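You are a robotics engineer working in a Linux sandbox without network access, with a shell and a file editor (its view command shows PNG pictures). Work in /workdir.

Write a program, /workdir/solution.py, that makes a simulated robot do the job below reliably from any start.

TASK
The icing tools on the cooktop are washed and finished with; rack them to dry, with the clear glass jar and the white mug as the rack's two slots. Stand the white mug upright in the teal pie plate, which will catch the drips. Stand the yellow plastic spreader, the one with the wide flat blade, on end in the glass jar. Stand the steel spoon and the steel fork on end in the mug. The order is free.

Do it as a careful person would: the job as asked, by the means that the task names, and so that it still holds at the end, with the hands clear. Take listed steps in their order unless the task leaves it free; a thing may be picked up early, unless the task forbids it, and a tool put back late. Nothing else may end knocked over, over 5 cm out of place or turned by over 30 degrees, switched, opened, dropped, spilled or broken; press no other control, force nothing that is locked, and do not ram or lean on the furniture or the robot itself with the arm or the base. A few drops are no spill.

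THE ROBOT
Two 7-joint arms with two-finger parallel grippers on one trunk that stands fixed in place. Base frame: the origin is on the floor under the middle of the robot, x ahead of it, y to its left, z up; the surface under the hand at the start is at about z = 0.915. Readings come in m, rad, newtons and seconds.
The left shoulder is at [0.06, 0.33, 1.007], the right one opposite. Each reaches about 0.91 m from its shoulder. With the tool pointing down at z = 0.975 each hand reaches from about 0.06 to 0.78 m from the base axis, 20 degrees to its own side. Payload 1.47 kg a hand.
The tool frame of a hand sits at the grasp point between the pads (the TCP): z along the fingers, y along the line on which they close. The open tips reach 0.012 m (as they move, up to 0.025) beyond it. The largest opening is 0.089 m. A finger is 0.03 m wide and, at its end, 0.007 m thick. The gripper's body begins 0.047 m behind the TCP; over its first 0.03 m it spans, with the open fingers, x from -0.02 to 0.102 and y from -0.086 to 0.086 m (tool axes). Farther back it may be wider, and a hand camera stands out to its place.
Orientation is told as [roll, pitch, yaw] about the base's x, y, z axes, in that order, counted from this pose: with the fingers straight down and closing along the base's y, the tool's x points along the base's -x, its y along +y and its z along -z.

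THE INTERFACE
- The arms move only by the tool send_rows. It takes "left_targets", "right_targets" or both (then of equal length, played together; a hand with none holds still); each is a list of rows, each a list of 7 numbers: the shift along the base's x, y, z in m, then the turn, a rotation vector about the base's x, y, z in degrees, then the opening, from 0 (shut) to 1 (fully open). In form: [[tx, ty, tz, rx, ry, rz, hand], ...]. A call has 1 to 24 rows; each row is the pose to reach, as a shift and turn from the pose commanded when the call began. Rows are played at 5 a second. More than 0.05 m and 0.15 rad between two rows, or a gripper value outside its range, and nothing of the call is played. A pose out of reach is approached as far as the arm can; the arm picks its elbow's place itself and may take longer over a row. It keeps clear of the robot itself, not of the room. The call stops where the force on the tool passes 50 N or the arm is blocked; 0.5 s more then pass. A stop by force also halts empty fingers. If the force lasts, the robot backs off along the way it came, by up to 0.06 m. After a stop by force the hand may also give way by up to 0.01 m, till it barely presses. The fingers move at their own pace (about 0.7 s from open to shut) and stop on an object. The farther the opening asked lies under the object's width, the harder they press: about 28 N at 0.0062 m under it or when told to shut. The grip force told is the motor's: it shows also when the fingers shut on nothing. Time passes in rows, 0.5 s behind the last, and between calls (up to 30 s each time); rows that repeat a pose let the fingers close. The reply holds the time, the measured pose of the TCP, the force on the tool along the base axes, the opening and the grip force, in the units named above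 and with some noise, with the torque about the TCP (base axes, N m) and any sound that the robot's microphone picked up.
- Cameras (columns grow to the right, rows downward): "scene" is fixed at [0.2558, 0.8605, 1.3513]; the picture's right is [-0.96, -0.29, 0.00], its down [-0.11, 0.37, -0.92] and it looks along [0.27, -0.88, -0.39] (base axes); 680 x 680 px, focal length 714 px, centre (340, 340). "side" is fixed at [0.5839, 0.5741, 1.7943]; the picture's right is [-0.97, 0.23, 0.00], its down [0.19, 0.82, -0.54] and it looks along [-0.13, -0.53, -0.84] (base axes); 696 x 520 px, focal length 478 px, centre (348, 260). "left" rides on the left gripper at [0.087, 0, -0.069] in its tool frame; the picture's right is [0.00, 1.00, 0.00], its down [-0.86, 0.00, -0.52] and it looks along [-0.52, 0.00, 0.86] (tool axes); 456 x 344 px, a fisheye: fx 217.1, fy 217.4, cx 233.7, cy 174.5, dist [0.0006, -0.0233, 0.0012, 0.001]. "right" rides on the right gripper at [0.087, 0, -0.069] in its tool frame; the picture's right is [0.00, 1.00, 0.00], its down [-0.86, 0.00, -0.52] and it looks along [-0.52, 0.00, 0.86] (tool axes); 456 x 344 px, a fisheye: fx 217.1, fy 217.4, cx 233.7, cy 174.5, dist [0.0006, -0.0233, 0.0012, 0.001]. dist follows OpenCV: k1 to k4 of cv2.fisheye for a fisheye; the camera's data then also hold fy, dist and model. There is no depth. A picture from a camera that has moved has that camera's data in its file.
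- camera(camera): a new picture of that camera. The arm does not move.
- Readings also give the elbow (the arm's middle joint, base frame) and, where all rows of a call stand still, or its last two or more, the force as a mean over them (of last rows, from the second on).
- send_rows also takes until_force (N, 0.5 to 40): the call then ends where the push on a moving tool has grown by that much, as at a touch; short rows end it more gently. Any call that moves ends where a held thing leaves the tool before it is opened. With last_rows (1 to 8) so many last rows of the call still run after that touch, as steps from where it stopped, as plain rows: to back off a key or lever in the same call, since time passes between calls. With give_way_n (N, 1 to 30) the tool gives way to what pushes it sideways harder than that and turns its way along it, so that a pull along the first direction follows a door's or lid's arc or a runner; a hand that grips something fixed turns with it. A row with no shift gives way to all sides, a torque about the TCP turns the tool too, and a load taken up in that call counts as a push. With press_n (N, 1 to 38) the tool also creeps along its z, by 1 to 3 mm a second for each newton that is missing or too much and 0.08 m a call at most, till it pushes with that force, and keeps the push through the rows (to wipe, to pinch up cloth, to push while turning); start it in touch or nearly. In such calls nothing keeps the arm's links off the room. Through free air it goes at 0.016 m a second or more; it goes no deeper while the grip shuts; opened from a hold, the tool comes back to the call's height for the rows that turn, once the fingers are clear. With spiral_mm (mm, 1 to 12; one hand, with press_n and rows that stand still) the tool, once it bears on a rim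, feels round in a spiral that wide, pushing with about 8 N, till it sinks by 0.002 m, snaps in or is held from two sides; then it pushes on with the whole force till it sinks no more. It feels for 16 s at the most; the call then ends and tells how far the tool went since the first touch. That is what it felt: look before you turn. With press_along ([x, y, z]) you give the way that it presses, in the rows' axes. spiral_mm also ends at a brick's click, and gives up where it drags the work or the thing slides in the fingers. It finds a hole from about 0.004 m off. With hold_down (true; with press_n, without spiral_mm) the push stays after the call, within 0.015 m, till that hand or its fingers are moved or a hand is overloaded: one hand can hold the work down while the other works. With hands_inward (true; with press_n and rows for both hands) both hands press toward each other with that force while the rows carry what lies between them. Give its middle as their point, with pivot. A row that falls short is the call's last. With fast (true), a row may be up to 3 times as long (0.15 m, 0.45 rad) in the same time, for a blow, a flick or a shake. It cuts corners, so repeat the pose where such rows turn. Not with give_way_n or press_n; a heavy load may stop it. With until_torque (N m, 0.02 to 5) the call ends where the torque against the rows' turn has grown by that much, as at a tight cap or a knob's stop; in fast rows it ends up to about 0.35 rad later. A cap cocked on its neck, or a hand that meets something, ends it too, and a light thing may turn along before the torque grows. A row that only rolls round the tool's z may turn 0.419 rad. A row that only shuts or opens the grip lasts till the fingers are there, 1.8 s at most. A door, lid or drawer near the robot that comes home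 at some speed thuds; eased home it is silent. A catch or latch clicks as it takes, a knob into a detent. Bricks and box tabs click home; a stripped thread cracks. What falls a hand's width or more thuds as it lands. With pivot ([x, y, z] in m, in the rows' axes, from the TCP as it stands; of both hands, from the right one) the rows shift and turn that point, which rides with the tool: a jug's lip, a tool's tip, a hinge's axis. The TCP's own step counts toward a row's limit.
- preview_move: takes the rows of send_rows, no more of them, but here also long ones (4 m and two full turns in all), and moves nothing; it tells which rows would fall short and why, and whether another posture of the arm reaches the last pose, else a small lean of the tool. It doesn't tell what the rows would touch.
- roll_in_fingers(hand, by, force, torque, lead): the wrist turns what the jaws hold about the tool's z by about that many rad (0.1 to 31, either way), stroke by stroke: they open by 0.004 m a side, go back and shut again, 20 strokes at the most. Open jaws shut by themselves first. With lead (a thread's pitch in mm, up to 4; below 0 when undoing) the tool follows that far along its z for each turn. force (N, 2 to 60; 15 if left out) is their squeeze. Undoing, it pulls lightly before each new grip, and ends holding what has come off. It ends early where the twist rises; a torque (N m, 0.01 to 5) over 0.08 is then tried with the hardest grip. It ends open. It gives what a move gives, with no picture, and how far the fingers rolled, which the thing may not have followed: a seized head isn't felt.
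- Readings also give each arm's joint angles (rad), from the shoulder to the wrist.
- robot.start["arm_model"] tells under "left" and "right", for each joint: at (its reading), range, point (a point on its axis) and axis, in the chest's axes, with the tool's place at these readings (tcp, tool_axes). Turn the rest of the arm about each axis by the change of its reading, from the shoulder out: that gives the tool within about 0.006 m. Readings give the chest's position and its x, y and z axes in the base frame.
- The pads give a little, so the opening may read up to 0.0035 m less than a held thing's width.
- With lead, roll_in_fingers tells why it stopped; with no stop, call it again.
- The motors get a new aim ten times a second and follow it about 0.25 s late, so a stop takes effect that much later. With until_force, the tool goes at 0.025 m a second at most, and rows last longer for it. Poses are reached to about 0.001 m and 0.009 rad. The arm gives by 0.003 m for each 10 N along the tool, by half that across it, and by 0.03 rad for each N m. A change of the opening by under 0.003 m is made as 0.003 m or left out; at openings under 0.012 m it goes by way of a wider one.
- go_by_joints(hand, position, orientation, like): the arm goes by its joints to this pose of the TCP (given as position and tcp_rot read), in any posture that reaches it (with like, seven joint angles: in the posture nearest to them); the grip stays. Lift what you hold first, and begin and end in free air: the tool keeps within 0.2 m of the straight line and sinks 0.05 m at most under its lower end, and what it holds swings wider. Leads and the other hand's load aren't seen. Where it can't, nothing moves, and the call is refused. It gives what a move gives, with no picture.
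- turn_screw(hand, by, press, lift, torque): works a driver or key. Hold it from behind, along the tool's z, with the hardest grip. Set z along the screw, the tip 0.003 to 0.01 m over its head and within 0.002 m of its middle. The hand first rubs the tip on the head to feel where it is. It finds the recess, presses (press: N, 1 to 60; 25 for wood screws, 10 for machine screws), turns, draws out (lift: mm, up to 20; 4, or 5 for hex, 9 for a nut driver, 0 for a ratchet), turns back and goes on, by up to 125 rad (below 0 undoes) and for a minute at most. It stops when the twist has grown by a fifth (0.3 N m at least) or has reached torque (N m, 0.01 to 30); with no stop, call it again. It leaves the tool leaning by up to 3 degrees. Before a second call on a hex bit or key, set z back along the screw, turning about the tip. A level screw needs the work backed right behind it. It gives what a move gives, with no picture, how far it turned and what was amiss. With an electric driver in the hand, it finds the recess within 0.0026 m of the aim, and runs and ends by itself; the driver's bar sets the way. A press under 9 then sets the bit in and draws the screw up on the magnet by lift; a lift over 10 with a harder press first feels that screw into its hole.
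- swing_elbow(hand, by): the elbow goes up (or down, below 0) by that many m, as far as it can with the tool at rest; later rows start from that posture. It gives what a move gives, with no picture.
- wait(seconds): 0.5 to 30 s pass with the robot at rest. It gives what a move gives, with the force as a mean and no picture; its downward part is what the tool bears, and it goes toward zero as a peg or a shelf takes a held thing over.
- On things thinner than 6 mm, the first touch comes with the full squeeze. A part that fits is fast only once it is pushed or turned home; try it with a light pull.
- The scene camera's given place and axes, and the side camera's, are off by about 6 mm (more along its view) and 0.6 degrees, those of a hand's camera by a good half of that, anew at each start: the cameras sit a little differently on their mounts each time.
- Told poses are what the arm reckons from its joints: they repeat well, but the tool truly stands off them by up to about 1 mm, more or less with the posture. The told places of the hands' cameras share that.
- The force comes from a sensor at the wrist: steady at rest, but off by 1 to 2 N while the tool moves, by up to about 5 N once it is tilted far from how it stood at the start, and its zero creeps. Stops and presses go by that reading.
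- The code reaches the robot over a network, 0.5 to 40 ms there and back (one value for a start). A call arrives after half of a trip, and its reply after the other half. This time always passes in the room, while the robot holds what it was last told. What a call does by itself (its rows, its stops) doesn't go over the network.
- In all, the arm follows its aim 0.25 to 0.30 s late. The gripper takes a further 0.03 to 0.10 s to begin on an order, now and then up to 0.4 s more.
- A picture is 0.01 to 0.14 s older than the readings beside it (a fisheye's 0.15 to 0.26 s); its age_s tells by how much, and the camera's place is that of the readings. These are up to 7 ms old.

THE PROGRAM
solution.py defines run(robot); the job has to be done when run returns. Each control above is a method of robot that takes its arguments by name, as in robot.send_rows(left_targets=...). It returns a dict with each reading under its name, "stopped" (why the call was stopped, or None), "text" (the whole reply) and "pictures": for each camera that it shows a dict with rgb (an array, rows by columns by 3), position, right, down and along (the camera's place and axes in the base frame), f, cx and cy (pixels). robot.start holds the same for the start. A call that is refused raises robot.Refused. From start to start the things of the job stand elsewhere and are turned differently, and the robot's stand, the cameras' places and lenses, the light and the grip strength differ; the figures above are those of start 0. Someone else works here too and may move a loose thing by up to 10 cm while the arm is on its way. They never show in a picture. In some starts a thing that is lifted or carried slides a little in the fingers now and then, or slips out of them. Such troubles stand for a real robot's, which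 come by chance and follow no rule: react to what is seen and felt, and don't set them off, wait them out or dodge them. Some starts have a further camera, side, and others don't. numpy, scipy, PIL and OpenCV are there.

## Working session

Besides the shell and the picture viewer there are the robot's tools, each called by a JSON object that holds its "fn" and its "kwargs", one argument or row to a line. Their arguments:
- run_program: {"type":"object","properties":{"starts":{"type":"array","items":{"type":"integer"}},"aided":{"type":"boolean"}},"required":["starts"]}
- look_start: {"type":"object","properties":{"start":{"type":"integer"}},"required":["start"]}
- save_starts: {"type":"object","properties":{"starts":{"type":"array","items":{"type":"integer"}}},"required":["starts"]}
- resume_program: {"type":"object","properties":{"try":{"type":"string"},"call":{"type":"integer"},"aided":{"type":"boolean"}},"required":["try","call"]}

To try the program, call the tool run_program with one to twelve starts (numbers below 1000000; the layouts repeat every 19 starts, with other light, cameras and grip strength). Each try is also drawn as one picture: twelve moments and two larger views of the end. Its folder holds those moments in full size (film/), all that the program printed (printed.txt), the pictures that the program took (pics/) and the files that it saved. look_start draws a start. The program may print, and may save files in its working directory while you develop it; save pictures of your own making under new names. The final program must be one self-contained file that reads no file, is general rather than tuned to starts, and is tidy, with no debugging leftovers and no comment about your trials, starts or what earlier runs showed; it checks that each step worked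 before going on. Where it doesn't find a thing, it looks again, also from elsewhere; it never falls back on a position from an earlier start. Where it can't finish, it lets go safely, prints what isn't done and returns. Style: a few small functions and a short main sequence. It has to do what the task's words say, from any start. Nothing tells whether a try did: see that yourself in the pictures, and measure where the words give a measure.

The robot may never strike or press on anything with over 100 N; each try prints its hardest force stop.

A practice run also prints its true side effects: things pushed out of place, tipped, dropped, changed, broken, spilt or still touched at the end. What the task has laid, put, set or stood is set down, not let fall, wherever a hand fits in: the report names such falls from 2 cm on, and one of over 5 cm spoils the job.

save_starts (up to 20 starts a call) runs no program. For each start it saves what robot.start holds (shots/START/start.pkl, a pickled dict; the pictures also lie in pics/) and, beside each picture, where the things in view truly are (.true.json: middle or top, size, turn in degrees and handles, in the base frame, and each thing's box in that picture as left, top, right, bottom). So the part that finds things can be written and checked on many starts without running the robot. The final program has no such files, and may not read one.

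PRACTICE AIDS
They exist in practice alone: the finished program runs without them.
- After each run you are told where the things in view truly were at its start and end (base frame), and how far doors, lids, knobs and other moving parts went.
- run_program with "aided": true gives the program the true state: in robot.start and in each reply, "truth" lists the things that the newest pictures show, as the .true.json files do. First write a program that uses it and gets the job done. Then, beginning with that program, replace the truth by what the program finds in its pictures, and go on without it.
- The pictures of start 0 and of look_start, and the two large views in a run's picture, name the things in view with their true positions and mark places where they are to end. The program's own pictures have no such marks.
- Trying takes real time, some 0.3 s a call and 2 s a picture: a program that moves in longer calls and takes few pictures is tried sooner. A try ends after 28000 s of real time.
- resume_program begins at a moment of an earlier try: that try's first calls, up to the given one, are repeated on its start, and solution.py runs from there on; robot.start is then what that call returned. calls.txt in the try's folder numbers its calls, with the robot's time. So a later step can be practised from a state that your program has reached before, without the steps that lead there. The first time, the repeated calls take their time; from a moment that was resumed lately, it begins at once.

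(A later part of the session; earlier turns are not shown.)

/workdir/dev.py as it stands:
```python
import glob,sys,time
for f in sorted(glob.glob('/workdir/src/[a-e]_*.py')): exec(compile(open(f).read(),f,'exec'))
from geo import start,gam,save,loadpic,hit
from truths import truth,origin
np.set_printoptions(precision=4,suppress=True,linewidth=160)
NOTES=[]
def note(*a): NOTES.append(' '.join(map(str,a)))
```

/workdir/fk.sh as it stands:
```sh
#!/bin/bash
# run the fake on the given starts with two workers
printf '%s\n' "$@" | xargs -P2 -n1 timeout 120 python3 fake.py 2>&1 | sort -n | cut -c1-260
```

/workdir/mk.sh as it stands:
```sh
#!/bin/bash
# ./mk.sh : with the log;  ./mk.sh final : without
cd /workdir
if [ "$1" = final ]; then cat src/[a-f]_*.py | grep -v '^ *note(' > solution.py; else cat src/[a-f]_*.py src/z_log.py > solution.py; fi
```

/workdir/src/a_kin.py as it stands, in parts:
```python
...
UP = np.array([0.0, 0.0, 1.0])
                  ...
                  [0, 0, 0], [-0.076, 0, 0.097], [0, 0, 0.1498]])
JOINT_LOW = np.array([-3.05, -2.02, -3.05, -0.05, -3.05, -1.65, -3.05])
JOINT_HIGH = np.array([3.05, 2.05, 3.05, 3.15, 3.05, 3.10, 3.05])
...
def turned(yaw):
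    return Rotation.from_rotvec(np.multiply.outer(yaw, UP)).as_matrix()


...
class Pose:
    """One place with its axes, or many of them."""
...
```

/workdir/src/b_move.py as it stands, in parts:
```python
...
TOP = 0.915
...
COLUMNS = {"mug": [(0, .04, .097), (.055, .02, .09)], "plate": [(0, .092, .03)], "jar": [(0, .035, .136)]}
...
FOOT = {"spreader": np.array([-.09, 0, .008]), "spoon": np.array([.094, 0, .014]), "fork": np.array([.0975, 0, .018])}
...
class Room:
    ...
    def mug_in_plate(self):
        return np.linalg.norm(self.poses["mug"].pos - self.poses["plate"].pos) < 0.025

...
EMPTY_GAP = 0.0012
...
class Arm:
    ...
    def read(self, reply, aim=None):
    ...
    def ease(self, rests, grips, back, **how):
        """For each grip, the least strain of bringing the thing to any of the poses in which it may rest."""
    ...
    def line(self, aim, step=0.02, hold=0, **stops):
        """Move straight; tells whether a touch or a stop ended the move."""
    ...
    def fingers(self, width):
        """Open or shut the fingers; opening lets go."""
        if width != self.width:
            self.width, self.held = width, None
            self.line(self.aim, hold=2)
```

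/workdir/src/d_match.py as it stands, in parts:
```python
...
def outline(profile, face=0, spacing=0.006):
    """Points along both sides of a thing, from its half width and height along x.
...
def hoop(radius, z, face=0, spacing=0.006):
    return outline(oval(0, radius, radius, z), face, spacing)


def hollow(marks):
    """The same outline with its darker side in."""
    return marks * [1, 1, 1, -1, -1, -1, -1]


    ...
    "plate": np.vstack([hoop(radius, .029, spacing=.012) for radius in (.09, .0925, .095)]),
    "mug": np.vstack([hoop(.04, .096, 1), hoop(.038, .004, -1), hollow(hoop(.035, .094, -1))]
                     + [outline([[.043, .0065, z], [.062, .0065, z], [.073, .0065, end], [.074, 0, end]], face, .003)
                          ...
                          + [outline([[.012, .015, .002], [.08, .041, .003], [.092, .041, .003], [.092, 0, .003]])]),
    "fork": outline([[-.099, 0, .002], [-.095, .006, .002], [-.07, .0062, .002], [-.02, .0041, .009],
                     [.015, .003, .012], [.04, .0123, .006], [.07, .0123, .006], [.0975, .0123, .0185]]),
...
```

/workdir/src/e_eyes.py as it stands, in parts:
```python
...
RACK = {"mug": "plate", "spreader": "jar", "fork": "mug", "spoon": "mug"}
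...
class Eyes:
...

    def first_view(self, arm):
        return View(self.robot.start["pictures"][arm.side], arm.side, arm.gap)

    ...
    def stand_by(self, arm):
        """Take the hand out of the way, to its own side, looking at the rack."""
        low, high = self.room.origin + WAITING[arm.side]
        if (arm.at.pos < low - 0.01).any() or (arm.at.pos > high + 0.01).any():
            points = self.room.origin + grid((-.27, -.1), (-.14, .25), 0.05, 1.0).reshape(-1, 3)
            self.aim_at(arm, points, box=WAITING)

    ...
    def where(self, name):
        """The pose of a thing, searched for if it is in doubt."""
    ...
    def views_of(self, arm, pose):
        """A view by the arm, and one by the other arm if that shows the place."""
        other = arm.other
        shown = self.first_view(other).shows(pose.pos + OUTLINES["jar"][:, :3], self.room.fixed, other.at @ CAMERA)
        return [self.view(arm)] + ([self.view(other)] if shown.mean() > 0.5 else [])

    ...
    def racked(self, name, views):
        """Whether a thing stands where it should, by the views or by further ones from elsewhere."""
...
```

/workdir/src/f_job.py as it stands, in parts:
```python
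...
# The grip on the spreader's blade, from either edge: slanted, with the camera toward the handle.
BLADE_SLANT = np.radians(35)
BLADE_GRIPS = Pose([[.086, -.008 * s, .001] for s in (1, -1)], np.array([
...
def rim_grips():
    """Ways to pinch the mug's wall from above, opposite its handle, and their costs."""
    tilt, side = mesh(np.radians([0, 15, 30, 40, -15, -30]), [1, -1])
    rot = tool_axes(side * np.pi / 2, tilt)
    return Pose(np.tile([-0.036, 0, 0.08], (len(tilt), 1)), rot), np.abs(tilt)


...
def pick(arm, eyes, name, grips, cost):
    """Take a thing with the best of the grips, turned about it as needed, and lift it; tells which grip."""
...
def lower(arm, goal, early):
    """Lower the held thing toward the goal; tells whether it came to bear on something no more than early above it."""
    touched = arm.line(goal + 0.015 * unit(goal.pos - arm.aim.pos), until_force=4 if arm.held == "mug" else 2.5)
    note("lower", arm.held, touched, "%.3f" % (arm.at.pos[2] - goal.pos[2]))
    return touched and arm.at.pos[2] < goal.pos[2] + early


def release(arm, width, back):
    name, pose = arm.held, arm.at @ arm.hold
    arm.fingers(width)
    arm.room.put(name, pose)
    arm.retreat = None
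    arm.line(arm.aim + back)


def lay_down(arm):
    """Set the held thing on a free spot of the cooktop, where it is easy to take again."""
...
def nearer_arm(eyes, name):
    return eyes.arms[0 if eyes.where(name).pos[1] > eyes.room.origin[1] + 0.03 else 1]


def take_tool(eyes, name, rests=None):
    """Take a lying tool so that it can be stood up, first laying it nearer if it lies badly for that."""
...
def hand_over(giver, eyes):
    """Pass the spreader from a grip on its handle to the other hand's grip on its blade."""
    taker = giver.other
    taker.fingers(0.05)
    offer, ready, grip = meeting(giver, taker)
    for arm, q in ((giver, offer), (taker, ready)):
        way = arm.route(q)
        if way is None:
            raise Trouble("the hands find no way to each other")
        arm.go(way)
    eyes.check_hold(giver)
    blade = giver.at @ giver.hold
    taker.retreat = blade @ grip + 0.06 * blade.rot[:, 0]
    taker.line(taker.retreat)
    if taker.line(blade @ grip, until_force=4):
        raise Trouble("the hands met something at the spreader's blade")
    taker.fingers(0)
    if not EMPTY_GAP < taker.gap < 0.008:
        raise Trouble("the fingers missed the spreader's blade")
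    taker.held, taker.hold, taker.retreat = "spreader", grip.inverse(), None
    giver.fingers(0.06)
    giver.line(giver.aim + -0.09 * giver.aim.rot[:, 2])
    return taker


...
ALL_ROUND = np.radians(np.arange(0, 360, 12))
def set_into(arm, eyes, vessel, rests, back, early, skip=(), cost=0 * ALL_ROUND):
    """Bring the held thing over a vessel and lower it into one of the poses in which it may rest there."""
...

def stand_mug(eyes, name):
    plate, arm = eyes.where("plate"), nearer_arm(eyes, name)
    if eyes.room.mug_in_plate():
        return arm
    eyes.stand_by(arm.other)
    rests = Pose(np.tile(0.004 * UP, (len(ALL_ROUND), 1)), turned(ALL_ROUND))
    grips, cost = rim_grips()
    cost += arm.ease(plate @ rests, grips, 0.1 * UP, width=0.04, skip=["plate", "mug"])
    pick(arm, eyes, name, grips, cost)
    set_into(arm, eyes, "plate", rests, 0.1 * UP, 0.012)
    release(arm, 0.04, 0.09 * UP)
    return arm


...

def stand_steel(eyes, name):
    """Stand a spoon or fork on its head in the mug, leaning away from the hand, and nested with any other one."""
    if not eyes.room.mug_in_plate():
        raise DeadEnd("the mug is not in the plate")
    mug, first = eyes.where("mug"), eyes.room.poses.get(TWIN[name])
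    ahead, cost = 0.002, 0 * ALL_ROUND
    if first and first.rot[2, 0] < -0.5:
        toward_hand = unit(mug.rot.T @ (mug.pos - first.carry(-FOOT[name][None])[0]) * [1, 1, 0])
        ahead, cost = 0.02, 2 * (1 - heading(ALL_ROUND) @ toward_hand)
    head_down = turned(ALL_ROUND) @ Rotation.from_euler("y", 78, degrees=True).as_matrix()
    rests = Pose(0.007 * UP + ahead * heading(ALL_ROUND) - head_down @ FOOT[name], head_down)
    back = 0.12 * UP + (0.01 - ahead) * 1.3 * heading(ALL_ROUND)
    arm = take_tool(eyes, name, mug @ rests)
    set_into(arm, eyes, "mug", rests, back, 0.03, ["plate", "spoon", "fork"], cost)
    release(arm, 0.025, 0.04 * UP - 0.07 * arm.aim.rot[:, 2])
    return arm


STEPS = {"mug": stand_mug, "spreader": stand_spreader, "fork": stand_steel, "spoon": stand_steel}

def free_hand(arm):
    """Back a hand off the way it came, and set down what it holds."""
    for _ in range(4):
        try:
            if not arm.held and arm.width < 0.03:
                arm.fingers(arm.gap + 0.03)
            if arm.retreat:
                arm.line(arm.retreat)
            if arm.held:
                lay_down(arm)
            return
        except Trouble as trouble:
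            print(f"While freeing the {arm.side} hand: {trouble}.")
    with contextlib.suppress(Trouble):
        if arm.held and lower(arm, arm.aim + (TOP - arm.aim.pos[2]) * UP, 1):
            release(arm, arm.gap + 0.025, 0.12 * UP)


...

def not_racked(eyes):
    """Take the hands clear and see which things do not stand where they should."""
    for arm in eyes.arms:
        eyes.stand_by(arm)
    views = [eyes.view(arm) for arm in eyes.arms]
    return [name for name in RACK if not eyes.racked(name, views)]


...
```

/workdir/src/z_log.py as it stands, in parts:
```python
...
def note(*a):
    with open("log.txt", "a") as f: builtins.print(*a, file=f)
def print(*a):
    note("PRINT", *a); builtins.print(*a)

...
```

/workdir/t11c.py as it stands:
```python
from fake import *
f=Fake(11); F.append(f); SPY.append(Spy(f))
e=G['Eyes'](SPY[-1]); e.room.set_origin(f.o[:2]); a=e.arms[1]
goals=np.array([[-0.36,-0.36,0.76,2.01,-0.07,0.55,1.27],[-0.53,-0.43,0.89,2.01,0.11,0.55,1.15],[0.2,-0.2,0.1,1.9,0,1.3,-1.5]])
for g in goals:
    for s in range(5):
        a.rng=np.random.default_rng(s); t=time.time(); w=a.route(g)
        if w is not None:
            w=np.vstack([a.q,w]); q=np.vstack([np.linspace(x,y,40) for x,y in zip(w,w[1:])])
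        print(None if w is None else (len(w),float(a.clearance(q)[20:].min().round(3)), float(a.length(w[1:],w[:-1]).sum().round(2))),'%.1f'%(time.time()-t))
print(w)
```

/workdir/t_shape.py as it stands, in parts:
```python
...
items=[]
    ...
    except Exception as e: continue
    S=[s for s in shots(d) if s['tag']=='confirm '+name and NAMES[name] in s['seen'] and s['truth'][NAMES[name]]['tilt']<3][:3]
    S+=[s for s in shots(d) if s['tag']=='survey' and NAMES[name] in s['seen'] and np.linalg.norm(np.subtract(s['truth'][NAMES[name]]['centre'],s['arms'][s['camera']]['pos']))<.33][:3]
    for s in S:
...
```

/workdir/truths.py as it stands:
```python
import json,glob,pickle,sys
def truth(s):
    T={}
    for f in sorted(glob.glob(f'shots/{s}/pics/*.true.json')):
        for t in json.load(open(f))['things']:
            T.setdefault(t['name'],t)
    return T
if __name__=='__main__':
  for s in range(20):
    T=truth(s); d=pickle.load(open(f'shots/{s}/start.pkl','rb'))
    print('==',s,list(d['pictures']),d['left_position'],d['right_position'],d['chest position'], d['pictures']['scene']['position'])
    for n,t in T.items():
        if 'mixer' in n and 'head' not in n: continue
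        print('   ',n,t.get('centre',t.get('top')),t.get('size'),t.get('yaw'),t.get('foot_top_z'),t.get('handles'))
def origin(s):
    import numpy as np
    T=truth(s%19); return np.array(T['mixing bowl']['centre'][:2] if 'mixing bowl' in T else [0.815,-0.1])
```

```bash
cd /workdir && sed -i "s/if s\['tag'\]=='survey' and NAMES/if s['tag']=='survey' and s['camera']!='scene' and NAMES/; s/if s\['tag'\]=='confirm '+name and/if s['tag']=='confirm '+name and s['camera']!='scene' and/" t_shape.py
(timeout 280 python3 t_shape.py spreader > o1.txt 2>&1 &  timeout 280 python3 t_shape.py fork > o2.txt 2>&1; wait); cat o1.txt o2.txt; (timeout 280 python3 t_shape.py spoon > o1.txt 2>&1 &  timeout 280 python3 t_shape.py mug > o2.txt 2>&1; wait); cat o1.txt o2.txt; python3 -c "
from truths import truth
for k,v in truth(0).items(): print(k,v.get('size'))"
```

```text
117
mean [-0.84  0.28 -0.24  0.19] std [2.29 1.32 0.86 0.09] max [8.27 5.35 2.56 0.42] min ev [0.03 0.04 0.04 0.05 0.05]
0.14728992273965838
2 0.204 [-90.5, 13.7, 16.0, -86.5, 15.7, 0.0, 4.0, 6.0, 17.0, 2.0, 74.0, 41.0, 5.0, 94.0]
1 0.21 [-90.5, 13.7, 16.0, -87.5, 14.7, 0.0, 4.0, 8.0, 17.0, 2.0, 74.0, 42.0, 5.0, 93.0]
0.5 0.212 [-90.5, 13.7, 16.0, -87.5, 14.7, 0.0, 4.0, 8.5, 16.5, 2.0, 74.0, 42.0, 5.0, 93.5]
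mean [-0.17  0.46 -0.03  0.24] std [1.35 0.89 0.44 0.1 ] max [4.27 3.54 1.25 0.45] min ev [0.05 0.05 0.06 0.06 0.07]
115
mean [-0.25 -0.25  0.04  0.29] std [1.09 0.97 0.38 0.15] max [3.44 2.62 1.92 0.52] min ev [-0.    0.    0.    0.01  0.02]
0.22758382016720638
2 0.232 [-99.0, 2.0, 6.0, 6.2, 0.0, 4.1, 9.0, 15.0, 3.0, 12.0, 40.0, 12.3, 6.0, 12.3, 4.0, 91.5, 12.3, 16.5]
1 0.232 [-99.0, 3.0, 6.0, 6.2, 0.0, 4.1, 9.0, 15.0, 3.0, 12.0, 40.0, 12.3, 6.0, 12.3, 3.0, 91.5, 12.3, 16.5]
0.5 0.235 [-99.0, 3.0, 6.0, 6.2, 0.0, 4.1, 9.0, 15.0, 3.0, 12.0, 40.0, 12.8, 6.0, 12.8, 3.0, 91.5, 12.3, 16.5]
mean [ 0.04 -0.2   0.    0.3 ] std [1.1  1.06 0.5  0.15] max [3.17 5.39 3.38 0.52] min ev [-0.    0.    0.    0.02  0.02]
98
mean [-0.4  -0.01  0.06  0.28] std [1.35 1.22 0.52 0.11] max [4.14 6.1  2.1  0.45] min ev [-0.03  0.05  0.07  0.08  0.09]
0.21346180335230014
2 0.218 [-96.0, 3.0, 6.3, 7.0, 1.0, 4.4, 11.0, 31.0, 3.4, 15.0, 64.5, 30.3, 20.0, 15.0]
1 0.219 [-96.0, 3.0, 6.3, 7.0, 1.0, 4.4, 11.0, 31.0, 3.4, 16.0, 64.5, 30.3, 20.0, 14.0]
0.5 0.219 [-96.0, 3.0, 6.3, 7.0, 1.0, 4.4, 11.0, 31.0, 3.4, 16.0, 64.5, 30.3, 20.0, 14.0]
mean [-0.01 -0.04  0.1   0.28] std [1.27 1.1  0.51 0.11] max [3.99 4.38 1.81 0.45] min ev [-0.03  0.05  0.07  0.08  0.09]
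141
mean [ 0.11 -0.17  0.3   0.22] std [1.   1.19 2.02 0.12] max [2.69 4.37 5.51 0.52] min ev [-0.   -0.    0.    0.    0.01]
0.17098549038350783
2 0.197 [40.0, 96.0, 38.0, 4.0, 35.0, 94.0, 6.5, 60.0, 73.0, 84.0, 66.0, 24.0, 44.0]
1 0.201 [40.0, 95.0, 38.0, 4.0, 35.0, 94.0, 6.5, 59.0, 74.0, 84.0, 66.0, 24.0, 44.0]
0.5 0.203 [40.0, 95.0, 38.0, 4.0, 35.5, 94.0, 6.5, 59.0, 74.0, 84.0, 66.0, 24.0, 44.0]
mean [ 0.1  -0.09 -0.13  0.25] std [1.06 1.18 1.23 0.12] max [4.84 4.66 4.14 0.55] min ev [-0.   -0.    0.    0.    0.01]
mug [0.116, 0.078, 0.095]
pie plate [0.184, 0.175, 0.03]
plastic spreader [0.18, 0.08, 0.016]
cream jar [0.047, 0.047]
spoon [0.189, 0.039, 0.018]
mug range [0.051, 0.051]
fork [0.195, 0.025, 0.022]
glass jar [0.068, 0.066, 0.135]
silver mixer whisk None
mixing bowl [0.206, 0.206, 0.165]
silver mixer head None
silver mixer speed dial None
```

```bash
cd /workdir && python3 - <<'E'
p='src/d_match.py'; s=open(p).read()
old=s[s.index('    "mug": np.vstack([hoop(.04'):s.index('    "fork": outline(')]
new='''    "mug": np.vstack([hoop(.04, .095, 1), hoop(.038, .004, -1), hollow(hoop(.0355, .094, -1))]
                     + [outline([[.043, .0065, z], [.059, .0065, z], [.074, .0065, end], [.075, 0, end]], face, .003)
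                        for z, end, face in ((.084, .066, 1), (.024, .044, -1))]),
    "spreader": np.vstack([outline([[x, 0, z], [x, .011, z], [x + .003, .014, z], [.004, .014, z]], face)
                           for x, z, face in ((-.0905, .016, 1), (-.0875, 0, -1))]
                          + [outline([[.0085, .0165, .002], [.074, .0415, .004], [.093, .0415, .004], [.093, 0, .004]])]),
'''
s=s.replace(old,new); open(p,'w').write(s)
p='src/a_kin.py'; s=open(p).read()
s=s.replace("JOINT_LOW = np.array([-3.05, -2.02,","JOINT_LOW = np.array([-3.05, -1.15,")
open(p,'w').write(s)
p='src/e_eyes.py'; s=open(p).read()
s=s.replace('''    def first_view(self, arm):''','''    def holder(self, name):
        return next((arm for arm in self.arms if arm.held == name), None)

    def first_view(self, arm):''')
open(p,'w').write(s)
p='src/f_job.py'; s=open(p).read()
old=s[s.index('def stand_mug'):s.index('def stand_steel')]
new='''def take_mug(eyes, rests):
    arm = nearer_arm(eyes, "mug")
    eyes.stand_by(arm.other)
    grips, cost = rim_grips()
    cost += arm.ease(rests, grips, 0.1 * UP, width=0.04, skip=["plate", "mug"])
    pick(arm, eyes, "mug", grips, cost)
    return arm


def stand_mug(eyes, name):
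    if not eyes.holder(name) and eyes.room.mug_in_plate():
        return eyes.arms[0]
    rests = Pose(np.tile(0.004 * UP, (len(ALL_ROUND), 1)), turned(ALL_ROUND))
    arm = eyes.holder(name) or take_mug(eyes, eyes.where("plate") @ rests)
    set_into(arm, eyes, "plate", rests, 0.1 * UP, 0.012)
    release(arm, 0.04, 0.09 * UP)
    return arm


def stand_spreader(eyes, name):
    """Stand the spreader on its handle in the jar, holding it by the blade."""
    arm = eyes.holder(name) or take_tool(eyes, name)
    if arm.gap > 2 * BLADE:
        arm = hand_over(arm, eyes)
    upright = turned(ALL_ROUND) @ Rotation.from_euler("y", -np.pi / 2).as_matrix()
    set_into(arm, eyes, "jar", Pose(0.004 * UP - upright @ FOOT[name], upright), 0.16 * UP, 0.02)
    release(arm, 0.03, 0.08 * UP)
    return arm


'''
s=s.replace(old,new)
s=s.replace("    arm = take_tool(eyes, name, mug @ rests)","    arm = eyes.holder(name) or take_tool(eyes, name, mug @ rests)")
s=s.replace("if not EMPTY_GAP < taker.gap < 0.008:","if not EMPTY_GAP < taker.gap < 2 * BLADE:")
s=s.replace("BLADE_SLANT = np.radians(35)","BLADE, BLADE_SLANT = 0.004, np.radians(35)")
old=s[s.index('def free_hand'):s.index('def not_racked')]
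new='''def back_off(arm, keep_hold):
    """Take a hand back the way it came and, unless it is to keep hold, set down what it has."""
    try:
        if not arm.held and arm.width < 0.03:
            arm.fingers(arm.gap + 0.03)
        if arm.retreat:
            arm.line(arm.retreat)
        if arm.held and not keep_hold:
            lay_down(arm)
    except Trouble as trouble:
        print(f"With the {arm.side} hand: {trouble}.")


def let_go(arm):
    """Empty a hand, if need be by lowering its load where it is."""
    for _ in range(3):
        if arm.held:
            back_off(arm, keep_hold=False)
    with contextlib.suppress(Trouble):
        if arm.held and lower(arm, arm.aim + (TOP - arm.aim.pos[2]) * UP, early=1):
            release(arm, arm.gap + 0.025, 0.12 * UP)


def rack(eyes, name):
    """Stand one thing in its place and see that it does, trying again in other ways after a trouble."""
    for attempt in range(8):
        for arm in eyes.arms:
            arm.variety = 0.3 * attempt
        try:
            note("STEP", name)
            for vessel in sorted(eyes.room.doubtful.intersection(COLUMNS)):
                eyes.where(vessel)  # nothing is carried while one of these may stand anywhere
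            arm = STEPS[name](eyes, name)
            if eyes.racked(name, eyes.views_of(arm, eyes.where(RACK[name]))):
                return
        except Trouble as trouble:
            print(f"With the {name}: {trouble}.")
            for arm in sorted(eyes.arms, key=lambda arm: bool(arm.held)):
                back_off(arm, keep_hold=attempt % 3 < 2)
            if isinstance(trouble, DeadEnd):
                break
    for arm in eyes.arms:
        let_go(arm)


'''
s=s.replace(old,new)
open(p,'w').write(s)
E
python3 t11c.py 2>&1 | head -15
```

```text
(4, 0.063, 4.89) 1.6
(4, 0.061, 4.66) 3.3
(4, 0.048, 4.01) 2.0
(4, 0.054, 4.56) 2.1
(4, 0.061, 4.88) 3.4
(4, 0.062, 4.37) 1.5
(5, 0.036, 4.38) 3.9
(4, 0.053, 3.92) 2.1
(4, 0.047, 4.25) 2.2
(4, 0.067, 4.65) 2.1
(4, 0.041, 5.12) 2.1
(4, 0.055, 5.18) 2.5
(4, 0.054, 4.91) 2.0
(4, 0.055, 5.05) 3.2
(4, 0.062, 5.31) 2.4
```

```bash
cd /workdir && ./mk.sh && time ./fk.sh $(seq 0 18) $(for i in $(seq 0 18); do echo $i:$((i+1)) $i:$((i+101)); done) | grep -v '^ ' | cut -c1-200 | head -70
```

```text
0 1 spoon sim 199 cpu 10 lifts 5 minclear 0.005 high 1.23 1.24 1.15 1.13 []
0 101 fork sim 193 cpu 11 lifts 5 minclear 0.005 high 1.23 1.24 1.15 1.13 []
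0 None  sim 193 cpu 10 lifts 5 minclear 0.005 high 1.23 1.24 1.15 1.13 []
1 102 jar sim 195 cpu 14 lifts 5 minclear 0.015 high 1.30 1.18 1.14 1.13 []
1 2 fork sim 195 cpu 13 lifts 5 minclear 0.015 high 1.29 1.20 1.15 1.13 []
1 None  sim 196 cpu 13 lifts 5 minclear 0.015 high 1.29 1.20 1.15 1.13 []
2 103 mug sim 242 cpu 15 lifts 7 minclear 0.013 high 1.20 1.20 1.15 1.13 []
2 3 spreader sim 230 cpu 13 lifts 7 minclear 0.010 high 1.19 1.20 1.15 1.13 []
2 None  sim 233 cpu 13 lifts 7 minclear 0.010 high 1.19 1.20 1.15 1.13 []
3 104 spoon sim 194 cpu 13 lifts 5 minclear 0.013 high 1.21 1.19 1.15 1.13 []
3 4 fork sim 196 cpu 13 lifts 5 minclear 0.013 high 1.21 1.19 1.15 1.13 []
3 None  sim 192 cpu 12 lifts 5 minclear 0.013 high 1.21 1.19 1.15 1.13 []
4 105 spoon sim 192 cpu 10 lifts 5 minclear 0.011 high 1.21 1.20 1.15 1.13 []
4 5 spoon sim 193 cpu 11 lifts 5 minclear 0.015 high 1.21 1.20 1.15 1.13 []
4 None  sim 193 cpu 10 lifts 5 minclear 0.015 high 1.21 1.20 1.15 1.13 []
5 106 spreader sim 200 cpu 11 lifts 5 minclear 0.015 high 1.12 1.27 1.17 1.13 []
5 6 spreader sim 199 cpu 11 lifts 5 minclear 0.015 high 1.12 1.27 1.17 1.13 []
5 None  sim 199 cpu 11 lifts 5 minclear 0.015 high 1.12 1.27 1.17 1.13 []
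6 107 spreader sim 224 cpu 15 lifts 6 minclear 0.015 high 1.21 1.23 1.15 1.13 []
6 7 jar sim 226 cpu 14 lifts 6 minclear 0.015 high 1.22 1.21 1.15 1.13 []
6 None  sim 223 cpu 17 lifts 6 minclear 0.015 high 1.21 1.23 1.15 1.27 []
7 108 mug sim 195 cpu 10 lifts 5 minclear 0.015 high 1.18 1.20 1.17 1.13 []
7 8 spoon sim 198 cpu 11 lifts 5 minclear 0.015 high 1.18 1.19 1.17 1.13 []
7 None  sim 197 cpu 11 lifts 5 minclear 0.015 high 1.18 1.19 1.17 1.13 []
8 109 spreader sim 222 cpu 11 lifts 6 minclear 0.006 high 1.15 1.30 1.16 1.13 []
8 9 jar sim 197 cpu 11 lifts 5 minclear 0.015 high 1.28 1.20 1.17 1.13 []
8 None  sim 194 cpu 11 lifts 5 minclear 0.015 high 1.15 1.23 1.16 1.13 []
9 10 fork sim 199 cpu 11 lifts 5 minclear 0.015 high 1.16 1.39 1.15 1.13 []
9 110 spreader sim 196 cpu 12 lifts 5 minclear 0.015 high 1.16 1.32 1.15 1.13 []
9 None  sim 199 cpu 13 lifts 5 minclear 0.015 high 1.16 1.39 1.14 1.13 []
10 11 spoon sim 199 cpu 11 lifts 5 minclear 0.015 high 1.27 1.19 1.15 1.13 []
10 111 jar sim 200 cpu 11 lifts 5 minclear 0.015 high 1.25 1.19 1.15 1.13 []
10 None  sim 199 cpu 10 lifts 5 minclear 0.015 high 1.27 1.19 1.15 1.13 []
11 112 mug sim 230 cpu 16 lifts 6 minclear 0.013 high 1.27 1.25 1.16 1.13 []
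11 12 spreader sim 224 cpu 16 lifts 6 minclear 0.013 high 1.19 1.28 1.15 1.13 []
11 None  sim 230 cpu 16 lifts 6 minclear 0.013 high 1.19 1.24 1.16 1.13 []
12 113 jar sim 193 cpu 11 lifts 5 minclear 0.015 high 1.15 1.20 1.15 1.13 []
12 13 fork sim 189 cpu 11 lifts 5 minclear 0.015 high 1.16 1.19 1.15 1.13 []
12 None  sim 195 cpu 12 lifts 5 minclear 0.015 high 1.16 1.19 1.14 1.13 []
13 114 mug sim 202 cpu 10 lifts 5 minclear 0.015 high 1.20 1.21 1.15 1.13 []
13 14 spoon sim 203 cpu 11 lifts 5 minclear 0.015 high 1.21 1.21 1.15 1.13 []
13 None  sim 202 cpu 11 lifts 5 minclear 0.015 high 1.21 1.21 1.15 1.13 []
14 115 spoon sim 204 cpu 12 lifts 5 minclear 0.015 high 1.16 1.19 1.15 1.13 []
14 15 jar sim 205 cpu 12 lifts 5 minclear 0.015 high 1.18 1.19 1.15 1.13 []
14 None  sim 204 cpu 12 lifts 5 minclear 0.015 high 1.16 1.19 1.15 1.13 []
15 116 fork sim 197 cpu 12 lifts 5 minclear 0.015 high 1.26 1.24 1.17 1.13 []
15 16 spreader sim 201 cpu 13 lifts 5 minclear 0.015 high 1.26 1.22 1.15 1.13 []
15 None  sim 201 cpu 12 lifts 5 minclear 0.015 high 1.26 1.24 1.15 1.13 []
16 117 mug sim 222 cpu 44 lifts 6 minclear 0.013 high 1.24 1.21 1.16 1.13 ['With the spoon: the left arm finds no clear way.']
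16 17 spoon sim 223 cpu 13 lifts 6 minclear 0.015 high 1.28 1.19 1.15 1.13 []
16 None  sim 222 cpu 12 lifts 6 minclear 0.015 high 1.28 1.19 1.15 1.13 []
17 118 spreader sim 190 cpu 10 lifts 5 minclear 0.015 high 1.22 1.22 1.15 1.13 []
17 18 spreader sim 190 cpu 11 lifts 5 minclear 0.015 high 1.22 1.22 1.15 1.13 []
17 None  sim 191 cpu 11 lifts 5 minclear 0.015 high 1.22 1.22 1.15 1.13 []
18 119 jar sim 234 cpu 11 lifts 6 minclear 0.015 high 1.27 1.21 1.14 1.13 []
18 19 spreader sim 201 cpu 19 lifts 5 minclear 0.007 high 1.28 1.18 1.16 1.35 []
18 None  sim 227 cpu 14 lifts 6 minclear 0.015 high 1.28 1.19 1.16 1.13 []
real	6m22.145s
user	11m51.734s
sys	0m6.304s
```

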